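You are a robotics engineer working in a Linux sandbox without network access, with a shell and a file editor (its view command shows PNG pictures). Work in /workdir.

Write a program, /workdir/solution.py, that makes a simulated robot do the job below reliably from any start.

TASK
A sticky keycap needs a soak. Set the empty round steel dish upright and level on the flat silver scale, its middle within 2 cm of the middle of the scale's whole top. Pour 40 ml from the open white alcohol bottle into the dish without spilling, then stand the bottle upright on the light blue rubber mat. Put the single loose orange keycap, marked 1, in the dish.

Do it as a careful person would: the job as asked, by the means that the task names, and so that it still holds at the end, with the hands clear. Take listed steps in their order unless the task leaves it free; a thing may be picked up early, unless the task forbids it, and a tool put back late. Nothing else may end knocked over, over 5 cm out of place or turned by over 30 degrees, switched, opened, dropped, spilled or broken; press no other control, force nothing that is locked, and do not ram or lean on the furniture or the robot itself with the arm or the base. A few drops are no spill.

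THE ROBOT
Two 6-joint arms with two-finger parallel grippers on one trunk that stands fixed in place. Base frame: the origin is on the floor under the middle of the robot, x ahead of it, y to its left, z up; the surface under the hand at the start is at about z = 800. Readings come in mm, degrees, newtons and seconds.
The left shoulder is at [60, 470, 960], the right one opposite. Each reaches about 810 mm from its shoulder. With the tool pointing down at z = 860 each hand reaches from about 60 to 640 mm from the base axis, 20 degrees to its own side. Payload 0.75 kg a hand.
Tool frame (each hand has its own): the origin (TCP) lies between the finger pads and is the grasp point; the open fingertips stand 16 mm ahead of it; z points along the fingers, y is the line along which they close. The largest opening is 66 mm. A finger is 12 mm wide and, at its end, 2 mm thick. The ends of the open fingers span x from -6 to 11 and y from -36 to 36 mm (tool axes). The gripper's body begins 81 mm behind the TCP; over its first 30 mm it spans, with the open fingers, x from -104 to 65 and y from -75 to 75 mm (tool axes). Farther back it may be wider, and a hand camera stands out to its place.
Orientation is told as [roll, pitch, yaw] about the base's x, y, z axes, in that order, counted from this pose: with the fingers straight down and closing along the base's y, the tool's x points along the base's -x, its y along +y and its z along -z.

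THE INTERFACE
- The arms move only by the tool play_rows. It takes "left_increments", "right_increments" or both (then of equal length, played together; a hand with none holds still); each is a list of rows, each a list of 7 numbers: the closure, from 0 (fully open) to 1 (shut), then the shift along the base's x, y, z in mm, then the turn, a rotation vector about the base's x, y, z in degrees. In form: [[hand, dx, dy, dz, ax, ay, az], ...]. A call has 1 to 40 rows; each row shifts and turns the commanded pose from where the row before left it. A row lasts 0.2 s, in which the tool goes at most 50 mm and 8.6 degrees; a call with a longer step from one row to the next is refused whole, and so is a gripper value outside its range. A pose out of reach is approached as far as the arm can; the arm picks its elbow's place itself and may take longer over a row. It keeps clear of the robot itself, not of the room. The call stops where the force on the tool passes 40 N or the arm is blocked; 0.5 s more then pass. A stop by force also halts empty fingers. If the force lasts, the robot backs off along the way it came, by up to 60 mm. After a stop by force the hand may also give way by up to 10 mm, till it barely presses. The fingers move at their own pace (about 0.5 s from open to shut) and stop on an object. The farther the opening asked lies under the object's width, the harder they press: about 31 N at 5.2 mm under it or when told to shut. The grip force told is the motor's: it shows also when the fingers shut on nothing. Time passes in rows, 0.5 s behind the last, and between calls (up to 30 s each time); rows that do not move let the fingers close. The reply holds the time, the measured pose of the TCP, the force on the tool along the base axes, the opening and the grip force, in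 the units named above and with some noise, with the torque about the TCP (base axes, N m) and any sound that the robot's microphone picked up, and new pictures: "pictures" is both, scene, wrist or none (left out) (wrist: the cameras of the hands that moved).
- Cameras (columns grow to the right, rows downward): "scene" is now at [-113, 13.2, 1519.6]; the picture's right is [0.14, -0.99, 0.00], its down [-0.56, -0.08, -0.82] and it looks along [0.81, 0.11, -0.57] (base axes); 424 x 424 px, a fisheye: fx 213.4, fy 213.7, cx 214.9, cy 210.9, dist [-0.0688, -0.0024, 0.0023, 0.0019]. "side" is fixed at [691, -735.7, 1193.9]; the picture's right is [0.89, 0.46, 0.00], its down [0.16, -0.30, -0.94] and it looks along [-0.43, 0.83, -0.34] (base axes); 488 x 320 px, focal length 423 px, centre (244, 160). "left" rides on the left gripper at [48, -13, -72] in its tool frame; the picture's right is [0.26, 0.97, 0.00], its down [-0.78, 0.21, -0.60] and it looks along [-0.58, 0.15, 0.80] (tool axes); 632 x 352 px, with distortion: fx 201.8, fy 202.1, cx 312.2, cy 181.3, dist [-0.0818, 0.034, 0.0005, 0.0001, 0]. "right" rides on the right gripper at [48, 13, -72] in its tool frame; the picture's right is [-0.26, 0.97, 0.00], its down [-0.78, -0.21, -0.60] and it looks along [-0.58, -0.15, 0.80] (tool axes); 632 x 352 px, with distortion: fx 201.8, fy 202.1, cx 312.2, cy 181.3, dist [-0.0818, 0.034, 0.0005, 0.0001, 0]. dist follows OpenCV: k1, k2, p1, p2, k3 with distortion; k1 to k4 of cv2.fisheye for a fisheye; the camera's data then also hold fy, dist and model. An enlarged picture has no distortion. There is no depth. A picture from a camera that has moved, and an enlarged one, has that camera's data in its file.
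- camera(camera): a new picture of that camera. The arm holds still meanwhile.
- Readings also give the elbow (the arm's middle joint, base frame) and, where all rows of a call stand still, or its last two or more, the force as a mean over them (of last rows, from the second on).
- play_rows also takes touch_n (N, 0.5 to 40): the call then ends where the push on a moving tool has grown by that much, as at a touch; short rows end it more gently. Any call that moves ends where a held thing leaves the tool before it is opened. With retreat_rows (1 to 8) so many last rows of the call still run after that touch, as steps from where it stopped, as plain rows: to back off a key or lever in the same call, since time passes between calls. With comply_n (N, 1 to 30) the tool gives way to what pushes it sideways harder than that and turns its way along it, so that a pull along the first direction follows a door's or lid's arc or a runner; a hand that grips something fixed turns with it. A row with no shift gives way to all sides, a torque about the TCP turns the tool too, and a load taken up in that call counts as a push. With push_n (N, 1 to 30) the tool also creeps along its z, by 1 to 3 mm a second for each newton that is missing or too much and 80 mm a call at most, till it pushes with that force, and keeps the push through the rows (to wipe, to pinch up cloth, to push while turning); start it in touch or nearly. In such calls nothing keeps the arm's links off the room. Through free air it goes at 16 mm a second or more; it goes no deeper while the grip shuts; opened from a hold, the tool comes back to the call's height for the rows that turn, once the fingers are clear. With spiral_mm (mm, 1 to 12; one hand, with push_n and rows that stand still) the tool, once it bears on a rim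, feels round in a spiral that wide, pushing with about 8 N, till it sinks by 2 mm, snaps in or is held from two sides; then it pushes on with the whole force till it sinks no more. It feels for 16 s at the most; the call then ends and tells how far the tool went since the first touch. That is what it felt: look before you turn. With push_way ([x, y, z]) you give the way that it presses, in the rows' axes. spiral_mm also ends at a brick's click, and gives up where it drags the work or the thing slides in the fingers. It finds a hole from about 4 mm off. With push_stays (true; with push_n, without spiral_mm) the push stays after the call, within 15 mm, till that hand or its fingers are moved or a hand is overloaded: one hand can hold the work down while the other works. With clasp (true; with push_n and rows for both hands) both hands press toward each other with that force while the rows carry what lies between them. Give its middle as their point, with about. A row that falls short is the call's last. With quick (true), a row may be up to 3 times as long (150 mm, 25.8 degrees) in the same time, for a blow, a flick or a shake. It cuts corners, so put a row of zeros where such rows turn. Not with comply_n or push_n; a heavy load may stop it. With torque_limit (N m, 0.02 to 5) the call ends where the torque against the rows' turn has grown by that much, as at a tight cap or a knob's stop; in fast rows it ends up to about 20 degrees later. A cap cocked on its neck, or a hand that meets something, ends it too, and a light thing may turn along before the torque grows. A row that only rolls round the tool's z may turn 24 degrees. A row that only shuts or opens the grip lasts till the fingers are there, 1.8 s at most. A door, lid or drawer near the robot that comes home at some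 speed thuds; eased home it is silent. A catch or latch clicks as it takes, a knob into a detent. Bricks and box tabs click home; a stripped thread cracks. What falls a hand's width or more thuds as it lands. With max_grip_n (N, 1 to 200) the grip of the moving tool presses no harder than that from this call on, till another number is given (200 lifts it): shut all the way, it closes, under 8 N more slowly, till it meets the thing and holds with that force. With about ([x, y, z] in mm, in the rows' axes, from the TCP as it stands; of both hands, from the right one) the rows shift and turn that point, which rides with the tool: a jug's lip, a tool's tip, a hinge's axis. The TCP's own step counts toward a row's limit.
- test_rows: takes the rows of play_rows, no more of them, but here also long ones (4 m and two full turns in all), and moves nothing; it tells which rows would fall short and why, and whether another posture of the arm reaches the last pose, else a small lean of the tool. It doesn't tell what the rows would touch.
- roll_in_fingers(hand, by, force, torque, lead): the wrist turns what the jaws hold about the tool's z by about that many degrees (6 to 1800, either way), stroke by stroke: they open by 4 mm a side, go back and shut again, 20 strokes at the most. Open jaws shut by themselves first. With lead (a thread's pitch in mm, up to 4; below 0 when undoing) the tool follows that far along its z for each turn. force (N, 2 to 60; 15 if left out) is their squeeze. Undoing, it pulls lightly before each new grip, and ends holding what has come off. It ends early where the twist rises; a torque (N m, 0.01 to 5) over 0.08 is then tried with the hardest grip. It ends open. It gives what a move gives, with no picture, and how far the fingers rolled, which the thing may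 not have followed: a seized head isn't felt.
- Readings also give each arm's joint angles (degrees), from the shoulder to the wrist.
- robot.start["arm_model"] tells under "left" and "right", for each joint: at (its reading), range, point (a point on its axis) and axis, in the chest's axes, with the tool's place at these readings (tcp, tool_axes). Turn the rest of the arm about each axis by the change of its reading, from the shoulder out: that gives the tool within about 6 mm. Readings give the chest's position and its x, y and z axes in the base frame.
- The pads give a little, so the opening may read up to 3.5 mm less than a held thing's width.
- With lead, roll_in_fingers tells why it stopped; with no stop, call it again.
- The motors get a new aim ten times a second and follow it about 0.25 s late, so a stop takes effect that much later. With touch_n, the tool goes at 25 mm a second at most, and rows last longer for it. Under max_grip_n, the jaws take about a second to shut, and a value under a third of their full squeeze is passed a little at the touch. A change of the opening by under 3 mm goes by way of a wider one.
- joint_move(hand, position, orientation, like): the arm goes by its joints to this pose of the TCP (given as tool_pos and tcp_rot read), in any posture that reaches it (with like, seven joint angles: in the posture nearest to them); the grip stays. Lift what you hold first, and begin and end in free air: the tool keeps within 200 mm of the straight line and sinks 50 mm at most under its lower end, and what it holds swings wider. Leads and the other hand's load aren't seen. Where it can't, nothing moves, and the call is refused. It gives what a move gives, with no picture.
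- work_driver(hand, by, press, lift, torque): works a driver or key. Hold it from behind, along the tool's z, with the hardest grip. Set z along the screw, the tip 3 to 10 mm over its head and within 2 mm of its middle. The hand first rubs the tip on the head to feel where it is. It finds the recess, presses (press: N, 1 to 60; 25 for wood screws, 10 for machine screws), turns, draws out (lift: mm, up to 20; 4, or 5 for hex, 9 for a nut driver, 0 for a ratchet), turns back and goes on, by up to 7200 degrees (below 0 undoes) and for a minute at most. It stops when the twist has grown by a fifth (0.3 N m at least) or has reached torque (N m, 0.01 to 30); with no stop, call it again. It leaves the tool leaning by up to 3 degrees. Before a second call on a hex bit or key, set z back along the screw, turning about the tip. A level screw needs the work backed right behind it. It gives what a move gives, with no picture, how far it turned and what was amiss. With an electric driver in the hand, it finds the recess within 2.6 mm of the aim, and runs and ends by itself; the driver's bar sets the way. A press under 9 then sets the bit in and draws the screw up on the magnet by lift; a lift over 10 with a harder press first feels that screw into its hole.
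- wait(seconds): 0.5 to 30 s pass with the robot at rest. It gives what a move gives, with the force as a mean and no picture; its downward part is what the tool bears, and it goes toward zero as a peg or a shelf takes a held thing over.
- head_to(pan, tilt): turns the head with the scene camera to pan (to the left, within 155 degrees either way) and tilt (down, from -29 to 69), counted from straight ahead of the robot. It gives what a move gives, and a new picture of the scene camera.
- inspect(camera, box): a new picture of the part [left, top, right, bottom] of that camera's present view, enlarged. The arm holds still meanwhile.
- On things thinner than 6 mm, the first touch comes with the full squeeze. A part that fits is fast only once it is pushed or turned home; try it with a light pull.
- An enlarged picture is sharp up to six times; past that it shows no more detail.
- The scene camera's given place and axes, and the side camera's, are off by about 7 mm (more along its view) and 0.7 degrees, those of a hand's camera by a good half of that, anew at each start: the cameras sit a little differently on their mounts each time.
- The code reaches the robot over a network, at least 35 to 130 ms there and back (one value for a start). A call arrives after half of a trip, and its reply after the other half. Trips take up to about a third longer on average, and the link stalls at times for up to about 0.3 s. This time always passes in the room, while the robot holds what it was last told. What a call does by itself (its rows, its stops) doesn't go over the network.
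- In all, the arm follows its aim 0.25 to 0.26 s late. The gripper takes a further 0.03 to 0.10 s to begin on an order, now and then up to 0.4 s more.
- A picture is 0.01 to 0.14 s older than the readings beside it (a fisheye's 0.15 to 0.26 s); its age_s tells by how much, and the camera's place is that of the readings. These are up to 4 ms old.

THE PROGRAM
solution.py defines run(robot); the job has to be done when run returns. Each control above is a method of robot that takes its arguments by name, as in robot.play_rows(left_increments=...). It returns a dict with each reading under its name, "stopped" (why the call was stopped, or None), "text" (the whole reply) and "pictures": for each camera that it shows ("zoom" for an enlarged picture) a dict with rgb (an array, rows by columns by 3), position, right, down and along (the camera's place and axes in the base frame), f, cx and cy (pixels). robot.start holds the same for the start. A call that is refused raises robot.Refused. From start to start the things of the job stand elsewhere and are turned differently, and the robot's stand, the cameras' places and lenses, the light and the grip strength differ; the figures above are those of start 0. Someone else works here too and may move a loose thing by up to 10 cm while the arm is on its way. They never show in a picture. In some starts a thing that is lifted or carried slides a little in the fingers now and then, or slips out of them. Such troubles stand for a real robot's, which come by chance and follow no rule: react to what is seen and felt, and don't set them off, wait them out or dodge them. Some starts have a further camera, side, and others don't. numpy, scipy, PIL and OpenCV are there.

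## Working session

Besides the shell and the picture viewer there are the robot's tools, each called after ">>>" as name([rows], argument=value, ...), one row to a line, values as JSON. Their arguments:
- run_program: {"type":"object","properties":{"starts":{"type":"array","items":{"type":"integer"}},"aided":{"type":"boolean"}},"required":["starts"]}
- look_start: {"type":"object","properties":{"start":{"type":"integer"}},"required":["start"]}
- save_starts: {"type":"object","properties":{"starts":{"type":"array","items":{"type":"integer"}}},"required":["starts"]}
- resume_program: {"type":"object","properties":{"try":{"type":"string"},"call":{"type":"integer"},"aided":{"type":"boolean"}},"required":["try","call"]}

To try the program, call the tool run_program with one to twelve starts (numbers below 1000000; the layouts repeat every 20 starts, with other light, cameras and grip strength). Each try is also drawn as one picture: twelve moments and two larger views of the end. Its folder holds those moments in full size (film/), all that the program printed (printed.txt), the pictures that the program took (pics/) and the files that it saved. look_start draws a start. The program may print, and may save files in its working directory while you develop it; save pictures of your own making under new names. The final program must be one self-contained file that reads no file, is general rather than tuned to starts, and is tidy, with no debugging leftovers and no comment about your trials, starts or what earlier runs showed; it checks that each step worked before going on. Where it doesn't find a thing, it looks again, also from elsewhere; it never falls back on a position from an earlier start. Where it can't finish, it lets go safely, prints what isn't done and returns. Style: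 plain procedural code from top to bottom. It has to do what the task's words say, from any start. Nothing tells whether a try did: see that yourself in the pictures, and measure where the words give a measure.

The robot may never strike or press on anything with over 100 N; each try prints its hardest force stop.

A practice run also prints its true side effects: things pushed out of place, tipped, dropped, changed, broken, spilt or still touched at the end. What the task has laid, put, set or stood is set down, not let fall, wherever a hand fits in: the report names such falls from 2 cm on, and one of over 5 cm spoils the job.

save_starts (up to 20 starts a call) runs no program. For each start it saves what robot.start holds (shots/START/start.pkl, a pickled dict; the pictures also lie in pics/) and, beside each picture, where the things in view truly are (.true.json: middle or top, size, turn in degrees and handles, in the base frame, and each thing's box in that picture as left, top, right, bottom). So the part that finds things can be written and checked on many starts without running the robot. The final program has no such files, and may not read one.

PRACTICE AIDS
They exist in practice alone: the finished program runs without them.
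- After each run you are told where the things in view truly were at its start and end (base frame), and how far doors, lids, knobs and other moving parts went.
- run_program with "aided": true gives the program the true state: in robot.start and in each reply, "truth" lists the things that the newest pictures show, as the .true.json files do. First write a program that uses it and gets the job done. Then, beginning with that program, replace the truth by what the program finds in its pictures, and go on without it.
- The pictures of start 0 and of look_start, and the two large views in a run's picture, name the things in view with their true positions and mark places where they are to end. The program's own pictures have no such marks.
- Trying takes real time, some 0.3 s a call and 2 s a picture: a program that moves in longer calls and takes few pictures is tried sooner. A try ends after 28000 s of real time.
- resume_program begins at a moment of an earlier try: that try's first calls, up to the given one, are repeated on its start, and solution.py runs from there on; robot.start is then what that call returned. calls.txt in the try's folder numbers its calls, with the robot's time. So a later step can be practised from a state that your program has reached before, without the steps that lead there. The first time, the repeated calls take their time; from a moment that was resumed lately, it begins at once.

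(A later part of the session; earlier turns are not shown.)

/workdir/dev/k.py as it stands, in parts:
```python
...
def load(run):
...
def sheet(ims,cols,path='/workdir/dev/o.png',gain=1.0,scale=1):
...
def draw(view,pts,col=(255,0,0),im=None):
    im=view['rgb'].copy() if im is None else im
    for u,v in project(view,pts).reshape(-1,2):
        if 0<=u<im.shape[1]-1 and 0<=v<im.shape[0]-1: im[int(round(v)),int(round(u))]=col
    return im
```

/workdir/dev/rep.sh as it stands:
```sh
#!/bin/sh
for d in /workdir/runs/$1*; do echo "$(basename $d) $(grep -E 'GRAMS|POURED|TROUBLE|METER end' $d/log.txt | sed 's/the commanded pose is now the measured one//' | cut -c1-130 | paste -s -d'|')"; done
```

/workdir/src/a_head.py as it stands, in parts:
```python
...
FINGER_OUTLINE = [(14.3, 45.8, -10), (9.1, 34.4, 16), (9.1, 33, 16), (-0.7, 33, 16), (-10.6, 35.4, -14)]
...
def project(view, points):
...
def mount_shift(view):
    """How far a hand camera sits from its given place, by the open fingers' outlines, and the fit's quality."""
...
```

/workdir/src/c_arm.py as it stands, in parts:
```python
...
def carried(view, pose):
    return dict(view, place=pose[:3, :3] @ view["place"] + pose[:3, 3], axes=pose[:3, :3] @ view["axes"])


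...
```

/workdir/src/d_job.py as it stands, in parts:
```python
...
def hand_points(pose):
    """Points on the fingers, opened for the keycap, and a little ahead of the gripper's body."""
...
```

>>> run_program(starts=[94,95,96,97,98,99,100,101,104,109,103,107])

```text
start 94: the program ran to its end; ended at 473 s after 424 calls; force stops 0; side effects: none; picture: runs/028_start94/film.png
truly, at the start (base frame, mm): rinsing dish middle [482.0, 263.0, 815.0], turned 93.0 degrees; parts scale pan top [418.0, 20.0, 818.0], turned -90.0 degrees; alcohol bottle middle [468.0, -263.0, 864.0], turned -20.0 degrees; silicone mat middle [640.0, -50.0, 801.0], turned -89.0 degrees; number keycap middle [380.0, -250.0, 804.0], turned -90.0 degrees; dish top [482.0, 263.0, 804.0], turned 93.0 degrees; parts scale tare button middle [314.0, -35.0, 819.0], slid to -0.0 (shut 0.0, open 2.0); parts scale middle [400.0, 20.0, 809.0], turned -90.0 degrees; board brush middle [565.0, -100.0, 807.0], turned -84.0 degrees; green row board middle [640.0, 20.0, 805.0], turned -87.0 degrees; pair of tweezers middle [650.0, -262.0, 804.0], turned -6.0 degrees; leg middle [642.0, -267.0, 804.0], turned to -0.0 degrees (shut 0.0, open 4.0)
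truly, at the end (base frame, mm): rinsing dish middle [399.0, 18.0, 833.0], turned 65.0 degrees; parts scale pan top [418.0, 20.0, 818.0], turned -90.0 degrees; alcohol bottle middle [633.0, -154.0, 867.0], turned -23.0 degrees; silicone mat middle [640.0, -50.0, 801.0], turned -89.0 degrees; number keycap middle [402.0, 23.0, 826.0], turned -37.0 degrees; dish top [399.0, 18.0, 822.0], turned 65.0 degrees
truly, parts that move: parts scale tare button slides from 0 (shut) to 2 (open) mm: -0 at the start, -0 to -0 on the way, -0 at the end; leg turns from 0 (shut) to 4 (open) degrees: -0 at the start, -0 to -0 on the way, -0 at the end; solder spool turns from 0 (shut) to 360 (open) degrees: 0 at the start, 0 to 0 on the way, 0 at the end
All is done.

start 95: the program ran to its end; ended at 511 s after 473 calls; force stops 0; side effects: none; picture: runs/028_start95/film.png
truly, at the start (base frame, mm): rinsing dish middle [391.0, 317.0, 815.0], turned 27.0 degrees; parts scale pan top [368.0, 70.0, 818.0], turned -90.0 degrees; alcohol bottle middle [434.0, -220.0, 864.0], turned 38.0 degrees; silicone mat middle [590.0, 0.0, 801.0], turned -89.0 degrees; number keycap middle [330.0, -200.0, 804.0], turned -90.0 degrees; dish top [391.0, 317.0, 804.0], turned 27.0 degrees; parts scale tare button middle [264.0, 15.0, 819.0], slid to -0.0 (shut 0.0, open 2.0); parts scale middle [350.0, 70.0, 809.0], turned -90.0 degrees; board brush middle [515.0, -50.0, 807.0], turned -84.0 degrees; pair of tweezers middle [600.0, -213.0, 804.0], turned -6.0 degrees; leg middle [592.0, -217.0, 804.0], turned to -0.0 degrees (shut 0.0, open 4.0); green row board middle [590.0, 70.0, 805.0], turned -87.0 degrees
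truly, at the end (base frame, mm): rinsing dish middle [347.0, 68.0, 833.0], turned -14.0 degrees; parts scale pan top [368.0, 70.0, 818.0], turned -90.0 degrees; alcohol bottle middle [582.0, -102.0, 867.0], turned 34.0 degrees; silicone mat middle [590.0, 0.0, 801.0], turned -89.0 degrees; number keycap middle [351.0, 75.0, 826.0], turned -120.0 degrees; dish top [347.0, 68.0, 822.0], turned -14.0 degrees
truly, parts that move: parts scale tare button slides from 0 (shut) to 2 (open) mm: -0 at the start, -0 to -0 on the way, -0 at the end; leg turns from 0 (shut) to 4 (open) degrees: -0 at the start, -0 to -0 on the way, -0 at the end; solder spool turns from 0 (shut) to 360 (open) degrees: 0 at the start, 0 to 0 on the way, 0 at the end; reflow plate dial turns from 0 (shut) to 180 (open) degrees: 0 at the start, 0 to 0 on the way, 0 at the end
Trouble: the dish was not where it had been seen
All is done.

start 96: the program ran to its end; ended at 511 s after 461 calls; force stops 0; side effects: none; picture: runs/028_start96/film.png
truly, at the start (base frame, mm): rinsing dish middle [373.0, 231.0, 815.0], turned 97.0 degrees; parts scale pan top [368.0, 70.0, 818.0], turned -90.0 degrees; alcohol bottle middle [403.0, -254.0, 864.0], turned 3.0 degrees; silicone mat middle [590.0, 0.0, 801.0], turned -89.0 degrees; number keycap middle [330.0, -200.0, 804.0], turned -90.0 degrees; dish top [373.0, 231.0, 804.0], turned 97.0 degrees; parts scale middle [350.0, 70.0, 809.0], turned -90.0 degrees; parts scale tare button middle [264.0, 15.0, 819.0], slid to -0.0 (shut 0.0, open 2.0); board brush middle [515.0, -50.0, 807.0], turned -84.0 degrees; green row board middle [590.0, 70.0, 805.0], turned -87.0 degrees; pair of tweezers middle [600.0, -212.0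, 804.0], turned -6.0 degrees; leg middle [592.0, -217.0, 804.0], turned to -0.0 degrees (shut 0.0, open 4.0); iron lead middle [677.0, 282.0, 807.0]
truly, at the end (base frame, mm): rinsing dish middle [346.0, 70.0, 833.0], turned 72.0 degrees; parts scale pan top [368.0, 70.0, 818.0], turned -90.0 degrees; alcohol bottle middle [581.0, -105.0, 867.0], turned 0.0 degrees; silicone mat middle [590.0, 0.0, 801.0], turned -89.0 degrees; number keycap middle [349.0, 77.0, 826.0], turned -29.0 degrees; dish top [346.0, 70.0, 822.0], turned 72.0 degrees
truly, parts that move: parts scale tare button slides from 0 (shut) to 2 (open) mm: -0 at the start, -0 to -0 on the way, -0 at the end; leg turns from 0 (shut) to 4 (open) degrees: -0 at the start, -0 to -0 on the way, -0 at the end; solder spool turns from 0 (shut) to 360 (open) degrees: 0 at the start, 0 to 0 on the way, 0 at the end; reflow plate dial turns from 0 (shut) to 180 (open) degrees: 0 at the start, 0 to 0 on the way, 0 at the end
Trouble: the dish was not where it had been seen
All is done.

start 97: the program ran to its end; ended at 425 s after 411 calls; force stops 0; side effects: none; picture: runs/028_start97/film.png
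truly, at the start (base frame, mm): rinsing dish middle [260.0, 218.0, 815.0], turned -15.0 degrees; parts scale pan top [368.0, 70.0, 818.0], turned -90.0 degrees; alcohol bottle middle [349.0, -102.0, 864.0], turned 113.0 degrees; silicone mat middle [590.0, 0.0, 801.0], turned -89.0 degrees; number keycap middle [330.0, -200.0, 804.0], turned -90.0 degrees; dish top [260.0, 218.0, 804.0], turned -15.0 degrees; parts scale tare button middle [264.0, 15.0, 819.0], slid to -0.0 (shut 0.0, open 2.0); parts scale middle [350.0, 70.0, 809.0], turned -90.0 degrees; board brush middle [515.0, -50.0, 807.0], turned -84.0 degrees; green row board middle [590.0, 70.0, 805.0], turned -87.0 degrees; pair of tweezers middle [600.0, -213.0, 804.0], turned -6.0 degrees; leg middle [592.0, -217.0, 804.0], turned to -0.0 degrees (shut 0.0, open 4.0)
truly, at the end (base frame, mm): rinsing dish middle [350.0, 70.0, 833.0], turned -17.0 degrees; parts scale pan top [368.0, 70.0, 818.0], turned -90.0 degrees; alcohol bottle middle [581.0, -102.0, 867.0], turned 90.0 degrees; silicone mat middle [590.0, 0.0, 801.0], turned -89.0 degrees; number keycap middle [352.0, 77.0, 826.0], turned -116.0 degrees; dish top [350.0, 70.0, 822.0], turned -17.0 degrees
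truly, parts that move: parts scale tare button slides from 0 (shut) to 2 (open) mm: -0 at the start, -0 to -0 on the way, -0 at the end; leg turns from 0 (shut) to 4 (open) degrees: -0 at the start, -0 to -0 on the way, -0 at the end; solder spool turns from 0 (shut) to 360 (open) degrees: 0 at the start, 0 to 0 on the way, 0 at the end; reflow plate dial turns from 0 (shut) to 180 (open) degrees: 0 at the start, 0 to 0 on the way, 0 at the end
All is done.

start 98: the program ran to its end; ended at 777 s after 698 calls; force stops 0; side effects: none; picture: runs/028_start98/film.png
truly, at the start (base frame, mm): rinsing dish middle [267.0, 386.0, 815.0], turned 138.0 degrees; parts scale pan top [368.0, 120.0, 818.0], turned -90.0 degrees; alcohol bottle middle [252.0, -72.0, 864.0], turned 152.0 degrees; silicone mat middle [590.0, 50.0, 801.0], turned -89.0 degrees; number keycap middle [330.0, -150.0, 804.0], turned -90.0 degrees; dish top [267.0, 386.0, 804.0], turned 138.0 degrees; parts scale tare button middle [264.0, 65.0, 819.0], slid to -0.0 (shut 0.0, open 2.0); parts scale middle [350.0, 120.0, 809.0], turned -90.0 degrees; board brush middle [515.0, 0.0, 807.0], turned -84.0 degrees; lid middle [630.0, 490.0, 808.0], turned -90.0 degrees; green row board middle [590.0, 120.0, 805.0], turned -87.0 degrees; pair of tweezers middle [600.0, -163.0, 804.0], turned -6.0 degrees; leg middle [592.0, -167.0, 804.0], turned to -0.0 degrees (shut 0.0, open 4.0); iron lead middle [677.0, 332.0, 807.0]; lid middle [720.0, 490.0, 845.0], turned -90.0 degrees; flux jar middle [720.0, 490.0, 824.0], turned -90.0 degrees
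truly, at the end (base frame, mm): rinsing dish middle [352.0, 127.0, 833.0], turned 137.0 degrees; parts scale pan top [368.0, 120.0, 818.0], turned -90.0 degrees; alcohol bottle middle [571.0, 17.0, 867.0], turned 98.0 degrees; silicone mat middle [590.0, 50.0, 801.0], turned -89.0 degrees; number keycap middle [359.0, 135.0, 826.0], turned -138.0 degrees; dish top [352.0, 127.0, 822.0], turned 137.0 degrees
truly, parts that move: parts scale tare button slides from 0 (shut) to 2 (open) mm: -0 at the start, -0 to -0 on the way, -0 at the end; leg turns from 0 (shut) to 4 (open) degrees: -0 at the start, -0 to -0 on the way, -0 at the end; solder spool turns from 0 (shut) to 360 (open) degrees: 0 at the start, 0 to 0 on the way, 0 at the end; reflow plate dial turns from 0 (shut) to 180 (open) degrees: 0 at the start, 0 to 0 on the way, 0 at the end; reflow plate switch turns from -12 (shut) to 12 (open) degrees: -12 at the start, -12 to -12 on the way, -12 at the end
Trouble: the bottle has slid in the fingers
Trouble: the right arm was stopped: stopped in row 4 (right hand): the held thing left the tool; the commanded pose is now the measured one
All is done.

start 99: the program ran to its end; ended at 603 s after 507 calls; force stops 5, the hardest at 40 N; side effects: none; picture: runs/028_start99/film.png
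truly, at the start (base frame, mm): rinsing dish middle [472.0, 392.0, 815.0], turned -164.0 degrees; parts scale pan top [418.0, 120.0, 818.0], turned -90.0 degrees; alcohol bottle middle [291.0, -15.0, 864.0], turned -23.0 degrees; silicone mat middle [640.0, 50.0, 801.0], turned -89.0 degrees; number keycap middle [380.0, -150.0, 804.0], turned -90.0 degrees; dish top [472.0, 392.0, 804.0], turned -164.0 degrees; parts scale tare button middle [314.0, 65.0, 819.0], slid to -0.0 (shut 0.0, open 2.0); parts scale middle [400.0, 120.0, 809.0], turned -90.0 degrees; board brush middle [565.0, 0.0, 807.0], turned -84.0 degrees; pair of tweezers middle [650.0, -163.0, 804.0], turned -6.0 degrees; leg middle [642.0, -167.0, 804.0], turned to -0.0 degrees (shut 0.0, open 4.0); green row board middle [640.0, 120.0, 805.0], turned -87.0 degrees
truly, at the end (base frame, mm): rinsing dish middle [397.0, 118.0, 833.0], turned 159.0 degrees; parts scale pan top [418.0, 120.0, 818.0], turned -90.0 degrees; alcohol bottle middle [631.0, -55.0, 867.0], turned -53.0 degrees; silicone mat middle [640.0, 50.0, 801.0], turned -89.0 degrees; number keycap middle [386.0, -150.0, 804.0], turned -91.0 degrees; dish top [397.0, 118.0, 822.0], turned 159.0 degrees
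truly, parts that move: parts scale tare button slides from 0 (shut) to 2 (open) mm: -0 at the start, -0 to -0 on the way, -0 at the end; leg turns from 0 (shut) to 4 (open) degrees: -0 at the start, -0 to -0 on the way, -0 at the end; solder spool turns from 0 (shut) to 360 (open) degrees: 0 at the start, 0 to 0 on the way, 0 at the end; reflow plate dial turns from 0 (shut) to 180 (open) degrees: 0 at the start, 0 to 0 on the way, 0 at the end
Trouble: the right arm was stopped: stopped in row 3 (right hand): the force on the tool passed its limit at 40 N (the readings are from after the stop); the commanded pose is now the measured one
Trouble: the right arm was stopped: stopped in row 3 (right hand): the force on the tool passed its limit at 40 N (the readings are from after the stop); the commanded pose is now the measured one
Trouble: the right arm was stopped: stopped in row 3 (right hand): the force on the tool passed its limit at 40 N (the readings are from after the stop); the commanded pose is now the measured one
Trouble: the right arm was stopped: stopped in row 3 (right hand): the force on the tool passed its limit at 40 N (the readings are from after the stop); the commanded pose is now the measured one
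Trouble: the right arm was stopped: stopped in row 3 (right hand): the force on the tool passed its limit at 40 N (the readings are from after the stop); the commanded pose is now the measured one
Not done: put the keycap in the dish

start 100: the program ran to its end; ended at 425 s after 404 calls; force stops 0; side effects: none; picture: runs/028_start100/film.png
truly, at the start (base frame, mm): rinsing dish middle [269.0, 287.0, 815.0], turned -34.0 degrees; parts scale pan top [368.0, 70.0, 818.0], turned -90.0 degrees; alcohol bottle middle [384.0, -64.0, 864.0], turned 58.0 degrees; silicone mat middle [590.0, 0.0, 801.0], turned -89.0 degrees; number keycap middle [330.0, -200.0, 804.0], turned -90.0 degrees; dish top [269.0, 287.0, 804.0], turned -34.0 degrees; parts scale tare button middle [264.0, 15.0, 819.0], slid to -0.0 (shut 0.0, open 2.0); parts scale middle [350.0, 70.0, 809.0], turned -90.0 degrees; board brush middle [515.0, -50.0, 807.0], turned -84.0 degrees; pair of tweezers middle [600.0, -212.0, 804.0], turned -6.0 degrees; leg middle [592.0, -217.0, 804.0], turned to -0.0 degrees (shut 0.0, open 4.0); green row board middle [590.0, 70.0, 805.0], turned -87.0 degrees; solder wire dispenser middle [728.0, 30.0, 807.0], turned 82.0 degrees
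truly, at the end (base frame, mm): rinsing dish middle [347.0, 69.0, 833.0], turned -48.0 degrees; parts scale pan top [368.0, 70.0, 818.0], turned -90.0 degrees; alcohol bottle middle [581.0, -103.0, 867.0], turned 37.0 degrees; silicone mat middle [590.0, 0.0, 801.0], turned -89.0 degrees; number keycap middle [351.0, 73.0, 826.0], turned -117.0 degrees; dish top [347.0, 69.0, 822.0], turned -48.0 degrees
truly, parts that move: parts scale tare button slides from 0 (shut) to 2 (open) mm: -0 at the start, -0 to -0 on the way, -0 at the end; leg turns from 0 (shut) to 4 (open) degrees: -0 at the start, -0 to -0 on the way, -0 at the end; solder spool turns from 0 (shut) to 360 (open) degrees: 0 at the start, 0 to 0 on the way, 0 at the end; reflow plate dial turns from 0 (shut) to 180 (open) degrees: 0 at the start, 0 to 0 on the way, 0 at the end
All is done.

start 101: the program ran to its end; ended at 638 s after 550 calls; force stops 0; side effects: none; picture: runs/028_start101/film.png
truly, at the start (base frame, mm): rinsing dish middle [251.0, 324.0, 815.0], turned 137.0 degrees; parts scale pan top [368.0, 120.0, 818.0], turned -90.0 degrees; alcohol bottle middle [260.0, -81.0, 864.0], turned -117.0 degrees; silicone mat middle [589.0, 18.0, 801.0], turned 88.0 degrees; number keycap middle [330.0, -150.0, 804.0], turned -90.0 degrees; dish top [251.0, 324.0, 804.0], turned 137.0 degrees; parts scale tare button middle [264.0, 65.0, 819.0], slid to -0.0 (shut 0.0, open 2.0); parts scale middle [350.0, 120.0, 809.0], turned -90.0 degrees; green row board middle [585.0, -52.0, 805.0], turned 90.0 degrees; pair of tweezers middle [600.0, -163.0, 804.0], turned -6.0 degrees; leg middle [592.0, -167.0, 804.0], turned to -0.0 degrees (shut 0.0, open 4.0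); board brush middle [667.0, 63.0, 807.0], turned 93.0 degrees; led board middle [720.0, -140.0, 802.0], turned -95.0 degrees; solder wire dispenser middle [728.0, 80.0, 807.0], turned 82.0 degrees
truly, at the end (base frame, mm): rinsing dish middle [347.0, 119.0, 833.0], turned 149.0 degrees; parts scale pan top [368.0, 120.0, 818.0], turned -90.0 degrees; alcohol bottle middle [510.0, 87.0, 867.0], turned -156.0 degrees; silicone mat middle [589.0, 18.0, 801.0], turned 88.0 degrees; number keycap middle [347.0, 124.0, 826.0], turned -116.0 degrees; dish top [347.0, 119.0, 822.0], turned 149.0 degrees
truly, parts that move: parts scale tare button slides from 0 (shut) to 2 (open) mm: -0 at the start, -0 to -0 on the way, -0 at the end; leg turns from 0 (shut) to 4 (open) degrees: -0 at the start, -0 to -0 on the way, -0 at the end; reflow plate dial turns from 0 (shut) to 180 (open) degrees: 0 at the start, 0 to 0 on the way, 0 at the end; solder spool turns from 0 (shut) to 360 (open) degrees: 0 at the start, 0 to 0 on the way, 0 at the end
All is done.

start 104: the program ran to its end; ended at 480 s after 438 calls; force stops 0; side effects: none; picture: runs/028_start104/film.png
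truly, at the start (base frame, mm): rinsing dish middle [441.0, 299.0, 815.0], turned -179.0 degrees; parts scale pan top [368.0, 70.0, 818.0], turned -90.0 degrees; alcohol bottle middle [265.0, -223.0, 864.0], turned 150.0 degrees; silicone mat middle [590.0, 0.0, 801.0], turned -89.0 degrees; number keycap middle [330.0, -200.0, 804.0], turned -90.0 degrees; dish top [441.0, 299.0, 804.0], turned -179.0 degrees; parts scale tare button middle [264.0, 15.0, 819.0], slid to -0.0 (shut 0.0, open 2.0); parts scale middle [350.0, 70.0, 809.0], turned -90.0 degrees; board brush middle [515.0, -50.0, 807.0], turned -84.0 degrees; green row board middle [590.0, 70.0, 805.0], turned -87.0 degrees; iron lead middle [677.0, 282.0, 807.0]; pair of tweezers middle [600.0, -213.0, 804.0], turned -6.0 degrees; leg middle [592.0, -217.0, 804.0], turned to -0.0 degrees (shut 0.0, open 4.0); lid middle [630.0, 440.0, 808.0], turned -90.0 degrees
truly, at the end (base frame, mm): rinsing dish middle [344.0, 69.0, 833.0], turned 146.0 degrees; parts scale pan top [368.0, 70.0, 818.0], turned -90.0 degrees; alcohol bottle middle [580.0, -103.0, 867.0], turned 131.0 degrees; silicone mat middle [590.0, 0.0, 801.0], turned -89.0 degrees; number keycap middle [346.0, 77.0, 826.0], turned -120.0 degrees; dish top [344.0, 69.0, 822.0], turned 146.0 degrees
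truly, parts that move: parts scale tare button slides from 0 (shut) to 2 (open) mm: -0 at the start, -0 to -0 on the way, -0 at the end; leg turns from 0 (shut) to 4 (open) degrees: -0 at the start, -0 to -0 on the way, -0 at the end; solder spool turns from 0 (shut) to 360 (open) degrees: 0 at the start, 0 to 0 on the way, 0 at the end; reflow plate dial turns from 0 (shut) to 180 (open) degrees: 0 at the start, 0 to 0 on the way, 0 at the end
All is done.

start 109: the program ran to its end; ended at 532 s after 481 calls; force stops 0; side effects: none; picture: runs/028_start109/film.png
truly, at the start (base frame, mm): rinsing dish middle [359.0, 293.0, 815.0], turned -25.0 degrees; parts scale pan top [368.0, 20.0, 818.0], turned -90.0 degrees; alcohol bottle middle [248.0, -237.0, 864.0], turned 178.0 degrees; silicone mat middle [590.0, -50.0, 801.0], turned -89.0 degrees; number keycap middle [330.0, -250.0, 804.0], turned -90.0 degrees; dish top [359.0, 293.0, 804.0], turned -25.0 degrees; parts scale middle [350.0, 20.0, 809.0], turned -90.0 degrees; parts scale tare button middle [264.0, -35.0, 819.0], slid to -0.0 (shut 0.0, open 2.0); board brush middle [515.0, -100.0, 807.0], turned -84.0 degrees; green row board middle [590.0, 20.0, 805.0], turned -87.0 degrees; iron lead middle [677.0, 232.0, 807.0]; pair of tweezers middle [600.0, -262.0, 804.0], turned -6.0 degrees
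truly, at the end (base frame, mm): rinsing dish middle [347.0, 19.0, 833.0], turned -59.0 degrees; parts scale pan top [368.0, 20.0, 818.0], turned -90.0 degrees; alcohol bottle middle [583.0, -153.0, 867.0], turned 152.0 degrees; silicone mat middle [590.0, -50.0, 801.0], turned -89.0 degrees; number keycap middle [350.0, 23.0, 826.0], turned -31.0 degrees; dish top [347.0, 19.0, 822.0], turned -59.0 degrees
truly, parts that move: parts scale tare button slides from 0 (shut) to 2 (open) mm: -0 at the start, -0 to -0 on the way, -0 at the end; leg turns from 0 (shut) to 4 (open) degrees: -0 at the start, -0 to -0 on the way, -0 at the end; solder spool turns from 0 (shut) to 360 (open) degrees: 0 at the start, 0 to 0 on the way, 0 at the end
Trouble: the dish was not where it had been seen
All is done.

start 103: the program ran to its end; ended at 444 s after 411 calls; force stops 0; side effects: none; picture: runs/028_start103/film.png
truly, at the start (base frame, mm): rinsing dish middle [324.0, 324.0, 815.0], turned 40.0 degrees; parts scale pan top [368.0, 120.0, 818.0], turned -90.0 degrees; alcohol bottle middle [401.0, -97.0, 864.0], turned 175.0 degrees; silicone mat middle [590.0, 50.0, 801.0], turned -89.0 degrees; number keycap middle [330.0, -150.0, 804.0], turned -90.0 degrees; dish top [324.0, 324.0, 804.0], turned 40.0 degrees; parts scale tare button middle [264.0, 65.0, 819.0], slid to -0.0 (shut 0.0, open 2.0); parts scale middle [350.0, 120.0, 809.0], turned -90.0 degrees; board brush middle [515.0, 0.0, 807.0], turned -84.0 degrees; pair of tweezers middle [600.0, -163.0, 804.0], turned -6.0 degrees; leg middle [592.0, -167.0, 804.0], turned to -0.0 degrees (shut 0.0, open 4.0); green row board middle [590.0, 120.0, 805.0], turned -87.0 degrees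; led board middle [720.0, -140.0, 802.0], turned -95.0 degrees
truly, at the end (base frame, mm): rinsing dish middle [348.0, 120.0, 833.0], turned 14.0 degrees; parts scale pan top [368.0, 120.0, 818.0], turned -90.0 degrees; alcohol bottle middle [579.0, -53.0, 867.0], turned 162.0 degrees; silicone mat middle [590.0, 50.0, 801.0], turned -89.0 degrees; number keycap middle [352.0, 123.0, 826.0], turned -114.0 degrees; dish top [348.0, 120.0, 822.0], turned 14.0 degrees
truly, parts that move: parts scale tare button slides from 0 (shut) to 2 (open) mm: -0 at the start, -0 to -0 on the way, -0 at the end; leg turns from 0 (shut) to 4 (open) degrees: -0 at the start, -0 to -0 on the way, -0 at the end; solder spool turns from 0 (shut) to 360 (open) degrees: 0 at the start, 0 to 0 on the way, 0 at the end; reflow plate dial turns from 0 (shut) to 180 (open) degrees: 0 at the start, 0 to 0 on the way, 0 at the end
All is done.

start 107: the program ran to its end; ended at 540 s after 468 calls; force stops 0; side effects: none; picture: runs/028_start107/film.png
truly, at the start (base frame, mm): rinsing dish middle [340.0, 260.0, 815.0], turned -166.0 degrees; parts scale pan top [368.0, 20.0, 818.0], turned -90.0 degrees; alcohol bottle middle [264.0, -168.0, 864.0], turned -115.0 degrees; silicone mat middle [590.0, -50.0, 801.0], turned -89.0 degrees; number keycap middle [330.0, -250.0, 804.0], turned -90.0 degrees; dish top [340.0, 260.0, 804.0], turned -166.0 degrees; parts scale tare button middle [264.0, -35.0, 819.0], slid to -0.0 (shut 0.0, open 2.0); parts scale middle [350.0, 20.0, 809.0], turned -90.0 degrees; board brush middle [515.0, -100.0, 807.0], turned -84.0 degrees; pair of tweezers middle [600.0, -262.0, 804.0], turned -6.0 degrees; leg middle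 [592.0, -267.0, 804.0], turned to -0.0 degrees (shut 0.0, open 4.0); green row board middle [590.0, 20.0, 805.0], turned -87.0 degrees
truly, at the end (base frame, mm): rinsing dish middle [346.0, 21.0, 833.0], turned 168.0 degrees; parts scale pan top [368.0, 20.0, 818.0], turned -90.0 degrees; alcohol bottle middle [582.0, -151.0, 867.0], turned -144.0 degrees; silicone mat middle [590.0, -50.0, 801.0], turned -89.0 degrees; number keycap middle [347.0, 23.0, 826.0], turned -28.0 degrees; dish top [346.0, 21.0, 822.0], turned 168.0 degrees
truly, parts that move: parts scale tare button slides from 0 (shut) to 2 (open) mm: -0 at the start, -0 to -0 on the way, -0 at the end; leg turns from 0 (shut) to 4 (open) degrees: -0 at the start, -0 to -0 on the way, -0 at the end; solder spool turns from 0 (shut) to 360 (open) degrees: 0 at the start, 0 to 0 on the way, 0 at the end; reflow plate dial turns from 0 (shut) to 180 (open) degrees: 0 at the start, 0 to 0 on the way, 0 at the end
Trouble: the bottle was not where it had been seen
Trouble: the bottle was not where it had been seen
All is done.
```

```bash
cd /workdir; dev/rep.sh 028 | sed 's/METER end[^|]*|//' | cut -c1-250; n=$(grep -n TROUBLE runs/028_start99/log.txt | head -1 | cut -d: -f1); sed -n "$((n-20)),$((n+4))p" runs/028_start99/log.txt | cut -c1-230
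```

```text
028_start100 POURED 31|GRAMS 32 422.70
028_start101 POURED 31|GRAMS 32 635.40
028_start103 POURED 30|GRAMS 31 441.50
028_start104 POURED 30|GRAMS 32 476.80
028_start107 TROUBLE the bottle was not where it had been seen|TROUBLE the bottle was not where it had been seen|POURED 31|GRAMS 32 536.50
028_start109 TROUBLE the dish was not where it had been seen|POURED 32|GRAMS 34 528.50
028_start94 POURED 31|GRAMS 32 470.00
028_start95 TROUBLE the dish was not where it had been seen|POURED 32|GRAMS 33 508.20
028_start96 TROUBLE the dish was not where it had been seen|POURED 30|GRAMS 32 508.00
028_start97 POURED 30|GRAMS 32 422.40
028_start98 TROUBLE the bottle has slid in the fingers|POURED 0|METER end [70, 71, 72] 588.10|POURED 31|TROUBLE the right arm was stopped: stopped in row 4 (right hand): the held thing left the tool; |GRAMS 32 774.20
028_start99 POURED 31|TROUBLE the right arm was stopped: stopped in row 3 (right hand): the force on the tool passed its limit at 40 N (the readings are|TROUBLE the right arm was stopped: stopped in row 3 (right hand): the force on the tool passed it
right t 385.30 rows 20 to [ 307.8 -220.1  973.2] miss [-5.   0.5 -7.8 -0.6  0.9 -0.2] F [0.4 1.2 6.6] j [ 44. -15. 129.  -0.  35.   2.] w 66.00 
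right look [ 5.  -1.2  6.8 -0.3 -2.  -0.3] offset [-7.5  2.1  3.8] [ 0.5  0.4 -3.3]
keycap [(array([ 377.9, -148.9,  800. ,    0.5,    0. ]), np.float64(0.28412027000842827)), (array([ 378.1, -149.1,  800. ,   -1.6,    0. ]), np.float64(0.3109750124708028))] true None
plan [394.2 119.1 833. ] 0.00 grasp 0.46 30.00 goal 60.44 30.00 [820. 852. 852. 852. 852. 852. 852. 852. 852. 852. 852. 852. 884. 886. 886. 886. 886. 886. 886. 886. 886. 853.] 88
right fingers 28 28.10 0.00
swing lowest 983.32 room 35.68
right t 393.00 rows 20 to [ 335.4 -149.3  889.1] miss [-0.8 -0.1  1.  -0.5 -0.   0.1] F [-0.2  3.8  6. ] j [ 60.  13. 114. -39.  43.  90.] w 28.10 
right look [ 1.5  6.3  2.1  1.1 -2.1  0.4] offset [-6.   8.4  5.9] [-0.7 -1.7 -3.2]
take keycap 0 [ 377.9 -148.9  800.     0.5    0. ] [ 378.1 -149.   800.     1.6    0. ] 0.39
right t 396.20 rows 6 to [ 360.6 -149.2  845.8] miss [ 2.4 -0.2 -0.7  0.  -0.2 -0.6] F [-8.1 -9.1  3.7] j [ 56.  20. 113. -40.  38.  89.] w 28.10 
right look [ 0.3 -0.2 -0.1 -0.1  0.1  0.2] offset [-5.7  8.2  5.7] [-0.7 -1.6 -3.3]
take keycap 1 [ 378.1 -149.   800.     1.6    0. ] [ 378.2 -149.   800.     0.8    0. ] 0.33
right t 398.90 rows 4 to [ 375.6 -149.   819.9] miss [-0.4  2.4  4.2  0.4 -0.4  0.4] F [-11.8 -11.9   9.7] j [ 54.  25. 111. -44.  35.  92.] w 27.40 
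right t 400.10 rows 2 to [ 375.6 -149.   819.9] miss [-0.2  2.6  4.1  0.5 -0.4  0.4] F [-11.9 -10.2  16.2] j [ 54.  25. 111. -44.  35.  92.] w 27.40 
right t 401.40 rows 2 to [ 375.6 -149.   819.9] miss [-0.1  2.6  4.   0.5 -0.2  0.1] F [-15.8 -12.6  17.7] j [ 54.  25. 111. -44.  35.  92.] w 27.40 
right t 402.60 rows 2 to [ 375.6 -149.   819.9] miss [-0.   2.6  3.9  0.4 -0.1  0.2] F [-11.2  -0.8  24.4] j [ 54.  25. 111. -44.  35.  92.] w 27.40 
right t 403.80 rows 2 to [ 375.6 -149.   819.9] miss [ 0.3  3.   3.7  0.6 -0.5  0.3] F [-12.5   1.4  30.6] j [ 54.  25. 111. -44.  35.  92.] w 27.10 
right look [-1.1  0.2  0.4  0.   0.1  0.1] offset [-6.8  8.4  6.1] [-0.8 -1.5 -3.4]
take keycap 2 [ 378.2 -149.   800.     0.8    0. ] [ 377.9 -149.1  800.     0.     0. ] 0.34
right t 406.20 rows 2 to [ 375.4 -149.1  819.9] miss [-0.7  3.2  4.2  0.5 -0.4  0.3] F [-16.5  -5.8  32.5] j [ 54.  25. 111. -44.  35.  92.] w 27.40 
TROUBLE the right arm was stopped: stopped in row 3 (right hand): the force on the tool passed its limit at 40 N (the readings are from after the stop); the commanded pose is now the measured one
swing lowest 1104.00 room 21.59
left t 409.30 rows 6 to [ 250.  480. 1120.] miss [ 3.8 -0.4 -2.5 -0.   0.8  0.2] F [ 0.4 -1.7  6.9] j [  1. -30. 106.   2. 103.  -2.] w 66.00 
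right fingers 28 28.10 0.10
right t 412.90 rows 8 to [ 334.1 -147.5  893.6] miss [ 2.3  4.2  6.5  1.1 -1.   0.2] F [ 7.3  9.8 -5.8] j [ 60.  12. 114. -36.  44.  87.] w 28.10 
```

```bash
cd /workdir && grep -E 'take bottle|TROUBLE|search bottle' runs/028_start107/log.txt | cut -c1-150; grep -E 'spot|set down|search bottle|^watch' runs/028_start101/log.txt | tail -9 | cut -c1-150; grep -E 'spot|set down|search|TROUBLE|take|METER end|POURED' runs/028_start98/log.txt | cut -c1-150
```

```text
search bottle [ 260.4 -154.4  800. ] None [0.87, 0.14, 0.11, 0.27, -0.0]
take bottle 0 [ 260.4 -154.4  800. ] [ 275.4 -170.9  799. ] 0.74
TROUBLE the bottle was not where it had been seen
search bottle [ 260.4 -154.4  800. ] None [0.87, 0.13, 0.11, 0.29, 0.01]
take bottle 0 [ 260.4 -154.4  800. ] [ 275.4 -170.9  798.5] 0.68
TROUBLE the bottle was not where it had been seen
search bottle [ 260.4 -154.4  800. ] None [0.87, 0.13, 0.11, 0.27, -0.01]
take bottle 0 [ 260.4 -154.4  800. ] [ 260.4 -153.9  800. ] 0.78
take bottle 0 [ 260.4 -153.9  800. ] [ 260.4 -154.9  801. ] 0.77
take bottle 1 [ 260.4 -154.9  801. ] [ 260.4 -152.9  800. ] 0.72
take bottle 2 [ 260.4 -152.9  800. ] [ 260.4 -153.9  800. ] 0.71
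take bottle 2 [ 260.4 -153.9  800. ] [ 259.9 -153.4  800.5] 0.75
search bottle [ 582. -136.  800.] None [0.82, 0.13, 0.14, 0.07, 0.33]
search bottle [ 582. -136.  800.] None [0.81, 0.13, 0.13, 0.08, 0.35]
set down [ 1.9  0.2 -2.9] true [None, None, None]
search bottle [536.4 -16.  800. ] None [0.12, 0.79, 0.13, -0.02, 0.04]
spot [520.  90. 803.] 20.00
watch [ 0.5 -1.3  1.  -1.1 -0.   0. ] 0.74 est [163.2 -31.2 896.4] 0.90 true None 0
watch [-0.9  0.4 -0.5  0.7  0.2 -0. ] 0.74 est [160.4 -30.5 885.7] 0.60 true None 0
set down [ 0.7  1.9 -0.1] true [None, None, None]
search bottle [523.6  88.3 800. ] None [0.11, 0.77, 0.13, -0.1, 0.04]
set down [-1.6 -3.  -3.2] true [None, None, None]
search bottle [523.6  88.3 800. ] None [0.11, 0.77, 0.13, -0.02, 0.04]
search dish [270.5 392.2 800. ] None 0.77
take dish 0 [270.5 392.2 800. ] [270.2 392.8 800. ] 0.80
take dish 1 [270.2 392.8 800. ] [271.  392.2 800. ] 0.66
take dish 2 [271.  392.2 800. ] [270.5 391.8 800. ] 0.56
set down [ 1.  -1.1  4.6] true [None, None, None]
search dish [352.9 124.6 818. ] None 0.89
search bottle [257.5 -66.4 800. ] None [0.88, 0.17, 0.16, -0.11, -0.02]
take bottle 0 [257.5 -66.4 800. ] [257.5 -67.9 801. ] 0.85
take bottle 1 [257.5 -67.9 801. ] [256.5 -66.4 801. ] 0.81
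take bottle 2 [256.5 -66.4 801. ] [256.5 -66.9 800.5] 0.72
TROUBLE the bottle has slid in the fingers
set down [-1.1  0.3  0.7] true [None, None, None]
search dish [353.4 124.8 818. ] None 0.89
search bottle [255.1 -61.3 800. ] None [0.86, 0.17, 0.15, -0.12, 0.08]
take bottle 0 [255.1 -61.3 800. ] [254.6 -61.3 800.5] 0.81
take bottle 1 [254.6 -61.3 800.5] [254.1 -61.3 800.5] 0.83
take bottle 2 [254.1 -61.3 800.5] [253.6 -62.3 799.5] 0.70
METER end [303] 303.70
POURED 0
spot [584. -48. 803.] 48.00
set down [-2.5 -0.7 -0.4] true [None, None, None]
search dish [356.9 132.1 818. ] None 0.88
search bottle [585.5 -48.  800. ] None [0.87, 0.17, 0.21, -0.04, -0.02]
take bottle 0 [585.5 -48.  800. ] [582.5 -47.  802.5] 0.73
take bottle 0 [582.5 -47.  802.5] [582.5 -47.5 802.5] 0.84
take bottle 1 [582.5 -47.5 802.5] [582.  -47.5 803. ] 0.78
take bottle 2 [582.  -47.5 803. ] [582.  -47.5 802.5] 0.73
METER end [70, 71, 72] 588.10
POURED 31
spot [576.  24. 803.] 48.00
set down [-0.8 -0.3 -0. ] true [None, None, None]
search dish [357.4 132.1 818. ] None 0.89
search bottle [578.6  23.2 800. ] None [0.89, 0.17, 0.16, -0.12, -0.02]
search keycap [ 335.2 -144.3  800.     0.     0. ] None [0.31]
take keycap 0 [ 335.4 -144.4  800.    -0.2    0. ] [ 335.2 -144.1  800.     1.2    0. ] 0.37
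take keycap 1 [ 335.2 -144.1  800.     1.2    0. ] [ 335.3 -144.3  800.     1.     0. ] 0.32
take keycap 2 [ 335.3 -144.3  800.     1.     0. ] [ 335.4 -144.7  800.     0.6    0. ] 0.27
TROUBLE the right arm was stopped: stopped in row 4 (right hand): the held thing left the tool; the commanded pose is now the measured one
search dish [356.9 132.1 818. ] None 0.88
search bottle [578.6  23.2 800. ] None [0.89, 0.17, 0.17, -0.04, -0.03]
```

```bash
cd /workdir && grep mount runs/028_start99/log.txt; grep -h mount runs/02[78]*/log.txt | awk '{print $NF}' | sort -n | paste -s -d' '; grep -B4 'take bottle 0' runs/028_start107/log.txt | cut -c1-170; python3 - <<'EOF'
exec(open('/workdir/dev/k.py').read())
R=load('028_start99')
k=[n for n,r in enumerate(R) if r.tag=='key'][0]
L=[r for r in R[k:] if r.tag=='look'][:3]
ims=[]
for r in L:
    pts=hand_points(r.pose)[:96]
    ims.append(cv2.resize(draw(r.view,pts)[60:300,180:460],None,fx=2,fy=2))
sheet(ims,3,gain=1.5)
EOF
```

```text
left mount [2.2 2.2 2. ] 0.79
right mount [-2.8  0.8  6.4] 0.66
0.62 0.66 0.66 0.66 0.66 0.67 0.67 0.68 0.68 0.68 0.69 0.69 0.69 0.70 0.70 0.70 0.70 0.70 0.71 0.71 0.71 0.71 0.71 0.71 0.71 0.71 0.72 0.72 0.72 0.72 0.72 0.72 0.73 0.73 0.73 0.74 0.74 0.74 0.74 0.74 0.75 0.76 0.76 0.77 0.77 0.77 0.78 0.79
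right fingers 66.00 66.00 0.00
swing lowest 988.05 room 22.25
right t 111.40 rows 31 to [ 264.9 -254.8  934.6] miss [ 1.5  0.6  2.6  0.4 -0.1  0.3] F [ 2.2 -0.5  7.9] j [  14.   -9.  145.   71.   58. -127.] w 66.00 
right look LOST offset [0. 0. 0.] [0. 0. 0.]
take bottle 0 [ 260.4 -154.4  800. ] [ 275.4 -170.9  799. ] 0.74
--
right fingers 66.00 66.00 0.00
swing lowest 988.05 room 21.09
right t 137.60 rows 31 to [ 264.9 -254.8  934.6] miss [-6.9 -1.  -4.2  0.6  2.2 -0.3] F [ 2.1 -0.8  7.1] j [  14.   -9.  145.   71.   58. -127.] w 66.00 
right look LOST offset [0. 0. 0.] [0. 0. 0.]
take bottle 0 [ 260.4 -154.4  800. ] [ 275.4 -170.9  798.5] 0.68
--
right fingers 66.00 66.00 0.10
swing lowest 988.05 room 20.96
right t 163.60 rows 31 to [ 264.9 -254.8  934.6] miss [-6.7 -1.  -3.8  0.6  2.1 -0.5] F [ 2.1 -2.8  6.5] j [  14.   -9.  145.   71.   58. -127.] w 66.00 
right look [-7.1 19.4  1.6 -0.2  1.2  4.2] offset [-7.1 19.4  1.6] [-4.2  0.3 -1.4]
take bottle 0 [ 260.4 -154.4  800. ] [ 260.4 -153.9  800. ] 0.78
right t 166.30 rows 3 to [ 264.9 -254.3  934.6] miss [ 0.8  0.1  2.   0.  -0.4  0.2] F [11.8  2.  -3.6] j [   9.  -11.  148.   72.   58. -130.] w 66.00 
right look [0.7 1.3 0.7 0.1 0.2 0.2] offset [-6.4 20.7  2.3] [-4.5  0.3 -1.3]
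take bottle 0 [ 260.4 -153.9  800. ] [ 260.4 -154.9  801. ] 0.77
```

View /workdir/dev/o.png

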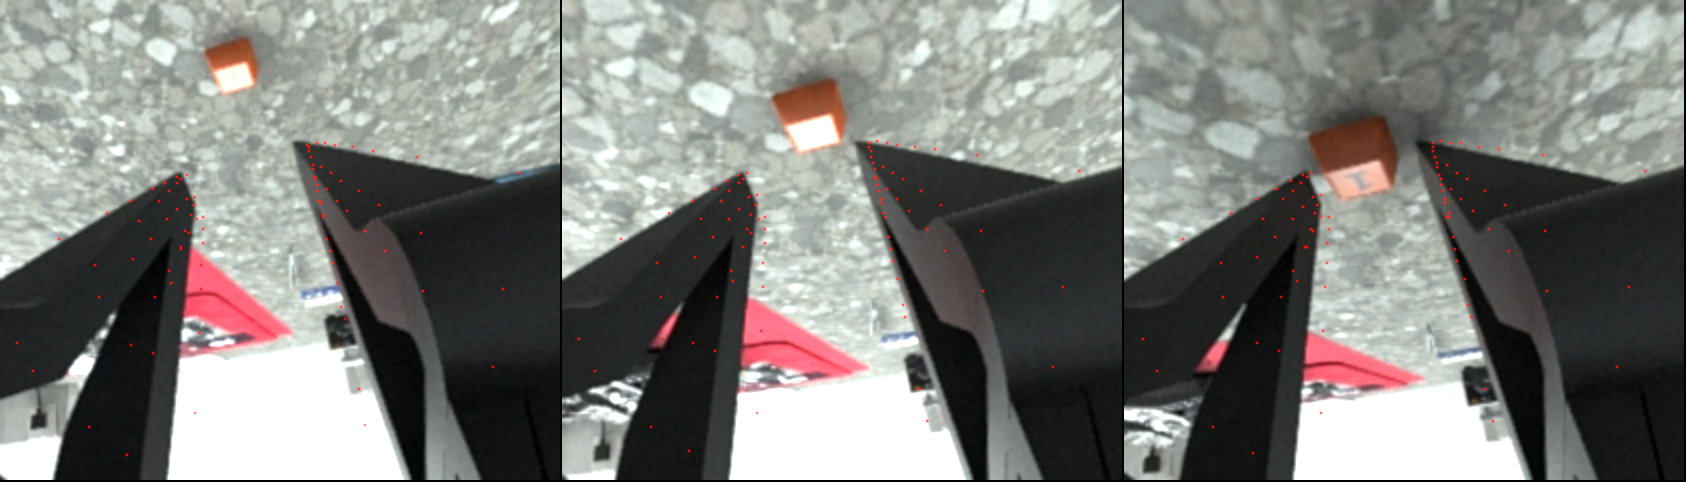

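```bash
cd /workdir && cat > dev/m2.py <<'EOF'
exec(open('/workdir/dev/k.py').read())
import re
for run in sys.argv[1:]:
    R=load(run); w={'left':66,'right':66}; out={'left':[],'right':[]}
    for r in R:
        if r.tag=='move': w[r.hand]=r.width
        if r.tag=='look' and w[r.hand]>65.5 and len(out[r.hand])<7:
            v=carried(r.view,np.linalg.inv(r.pose)); s,q=mount_shift(v)
            if not out[r.hand] or True: out[r.hand].append('%s%.0f'%(np.array2string(s,formatter={'float_kind':lambda x:'%.1f'%x}),q*100))
    for h in out: print(run[-3:],h[0],*out[h],flush=True)
EOF
export OMP_NUM_THREADS=1; python3 dev/m2.py 028_start99 028_start94 028_start95 028_start96 028_start97 028_start98 > /tmp/a.txt & python3 dev/m2.py 028_start100 028_start101 028_start103 028_start104 028_start107 028_start109 > /tmp/b.txt; wait; cat /tmp/a.txt /tmp/b.txt
```

```text
t99 l [0.4 -2.0 0.0]53 [0.4 -2.0 -0.2]52 [0.4 -1.8 0.0]52 [0.4 -1.6 -0.2]52 [0.4 -1.6 -0.2]52 [0.4 -1.6 -0.2]52 [0.4 -1.6 0.0]52
t99 r [0.2 0.8 -0.8]63 [-0.2 0.4 -0.6]63 [-0.6 0.8 0.6]40 [-0.4 0.4 0.0]62 [0.0 0.4 0.0]62 [-0.4 0.6 -0.2]62 [0.2 0.2 0.0]62
t94 l [-0.8 -2.8 0.0]57 [-0.8 -2.8 -0.2]57 [-1.2 -2.8 -0.2]57 [-1.0 -2.6 -0.2]57 [-1.0 -2.6 -0.2]56 [-1.0 -2.4 -0.2]56 [-1.0 -2.4 -0.2]57
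t94 r [-5.4 -0.2 18.0]45 [2.4 0.2 -5.8]49 [2.4 0.2 -5.8]51 [-3.8 2.4 9.8]47 [0.6 0.2 -0.6]73
t95 l [-2.2 -0.6 0.2]62 [-2.0 -0.6 0.2]61 [-2.0 -0.6 0.4]61 [-2.0 -0.6 0.2]62 [-2.0 -0.6 0.2]61 [-2.0 -0.6 0.4]61 [-2.0 -0.6 0.2]61
t95 r [1.0 -0.2 -0.6]53 [1.4 0.0 -0.8]53 [-3.4 1.8 8.0]49
t96 l [2.2 -1.6 -1.2]59 [2.2 -1.6 -1.2]58 [2.2 -1.6 -1.2]58 [2.2 -1.6 -1.4]58 [2.2 -1.6 -1.2]58 [2.2 -1.6 -1.4]58 [2.4 -1.8 -1.4]58
t96 r [0.2 0.4 -0.8]63 [0.2 0.6 -0.8]68 [0.0 0.6 0.2]57 [0.2 0.6 -1.0]71
t97 l [-0.6 1.8 -0.2]62 [-0.8 1.8 0.2]62 [-0.8 1.8 0.2]61 [-1.0 1.8 0.4]62 [-1.0 1.8 0.4]62 [-1.0 1.8 0.0]62 [-1.0 1.8 -0.2]62
t97 r [0.8 -1.0 0.0]52 [1.2 -0.8 -0.4]56 [0.8 -0.8 0.6]50 [0.6 -0.4 0.0]66
t98 l [-0.6 1.4 5.6]53 [-0.6 1.4 5.8]52 [-0.8 1.6 5.8]52 [-0.6 1.4 5.6]52 [-0.8 1.4 5.6]53 [-0.8 1.4 5.8]52 [-0.6 1.4 5.2]53
t98 r [-2.4 -2.4 6.6]55 [-2.2 -2.2 6.4]56 [-5.4 -0.8 15.2]48 [-0.4 0.2 0.6]58 [-2.2 -2.4 5.8]56 [-4.6 -1.2 13.8]49 [-0.2 0.2 -0.8]61
100 l [-0.8 -2.2 0.0]57 [-0.8 -2.0 0.0]56 [-0.8 -2.0 0.2]55 [-0.6 -2.2 -0.2]56 [-1.0 -2.4 0.2]56 [-1.0 -2.4 0.2]56 [-1.0 -2.2 0.4]56
100 r [1.2 0.6 -0.8]66 [1.4 0.6 -0.6]70 [0.8 0.6 0.0]60 [1.2 0.2 -0.6]67
101 l [-1.2 -2.0 0.0]61 [-1.2 -1.8 0.0]58 [-1.2 -1.8 0.0]57 [-1.0 -1.8 -0.4]58 [-1.0 -2.4 -0.2]58 [-1.0 -2.4 -0.2]58 [-1.0 -2.6 -0.2]57
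101 r [-2.0 -2.4 5.6]57 [0.6 0.2 -0.4]61 [-3.0 -1.4 11.2]50 [1.0 0.2 -1.2]62 [0.6 0.4 -0.6]66 [1.2 0.2 -1.2]65 [0.8 0.2 -0.6]61
103 l [-1.2 -0.4 0.2]56 [-1.2 -0.4 0.2]55 [-1.2 -0.4 0.2]55 [-1.2 -0.4 0.2]55 [-1.0 -0.6 0.0]55 [-1.0 -0.6 0.2]55 [-1.0 -0.8 0.2]55
103 r [1.2 0.2 -0.6]61 [1.2 -0.2 -0.8]68 [1.0 0.0 -0.6]68 [0.8 -0.2 0.4]55 [0.6 0.0 -0.2]71
104 l [-2.4 -0.8 0.6]65 [-2.4 -1.0 0.4]63 [-2.4 -0.8 0.6]63 [-2.4 -0.8 0.8]63 [-2.4 -0.8 0.6]63 [-2.4 -0.8 0.8]63 [-2.4 -0.8 0.6]63
104 r [1.2 0.0 -0.4]64 [1.4 0.6 -0.8]59 [0.8 0.0 1.0]66 [0.8 0.0 0.4]51 [1.0 0.2 0.0]70
107 l [2.4 -0.6 -0.8]52 [2.6 -0.4 -1.0]53 [2.6 -0.4 -0.8]53 [2.6 -0.4 -1.0]53 [2.6 -0.4 -0.8]53 [2.6 -0.4 -0.8]53 [2.6 -0.6 -1.0]53
107 r [-0.4 -0.4 0.6]65 [-0.4 -0.2 1.0]65 [0.0 -0.2 0.4]65 [-2.8 -2.8 7.2]59 [-2.8 -2.4 7.8]54 [-3.0 -2.4 8.6]58 [-3.4 -2.6 9.0]55
109 l [1.8 -1.6 -1.0]63 [1.8 -1.4 -1.0]62 [1.8 -1.4 -1.0]62 [1.8 -1.4 -1.0]62 [1.8 -1.4 -1.2]62 [1.8 -1.4 -1.0]62 [1.8 -1.8 -1.2]62
109 r [0.0 1.0 -0.2]58 [0.6 1.4 -1.6]52 [0.0 1.0 0.6]50 [0.2 0.6 0.2]66
```

```bash
cd /workdir && ls runs/028_start99/pics | sort -n | head -12; python3 - <<'EOF'
exec(open('/workdir/dev/k.py').read())
import json
corners=np.array(FINGER_OUTLINE)
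edges=np.vstack([np.linspace(corners[i],corners[i+1],n+2)[1:-1] for i,n in [(0,20),(2,10),(3,20)]])
edges=np.vstack([edges,edges*[1,-1,1]])
R=load('028_start99')
ims=[]
for hand in ('left','right'):
    r=[r for r in R if r.tag=='look' and r.hand==hand]
    r=r[25] if hand=='left' else r[0]
    v=carried(r.view,np.linalg.inv(r.pose))
    f=sorted(glob.glob('/workdir/runs/028_start99/pics/*_%s.png'%hand),key=lambda s:int(s.split('/')[-1].split('_')[0]))
    print(f[:2])
    f=[x for x in f if not x.split('/')[-1].startswith('000')][0]
    for rgb in (cv2.imread(f)[...,::-1].astype(np.float32),v['rgb']):
        big=cv2.resize(rgb,None,fx=2,fy=2,interpolation=cv2.INTER_CUBIC)
        big=255*(np.clip(big,0,255)/255)**0.6
        for u,w in project(v,edges): cv2.circle(big,(int(round(2*u+.5)),int(round(2*w+.5))),1,(255,0,0),-1)
        ims.append(big[180:620,260:1060])
sheet(ims,2)
EOF
```

```text
000_left.json
000_left.png
000_right.json
000_right.png
000_scene.json
000_scene.png
000_side.json
000_side.png
002_left.json
002_left.png
005_right.json
005_right.png
['/workdir/runs/028_start99/pics/000_left.png', '/workdir/runs/028_start99/pics/002_left.png']
['/workdir/runs/028_start99/pics/000_right.png', '/workdir/runs/028_start99/pics/005_right.png']
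```

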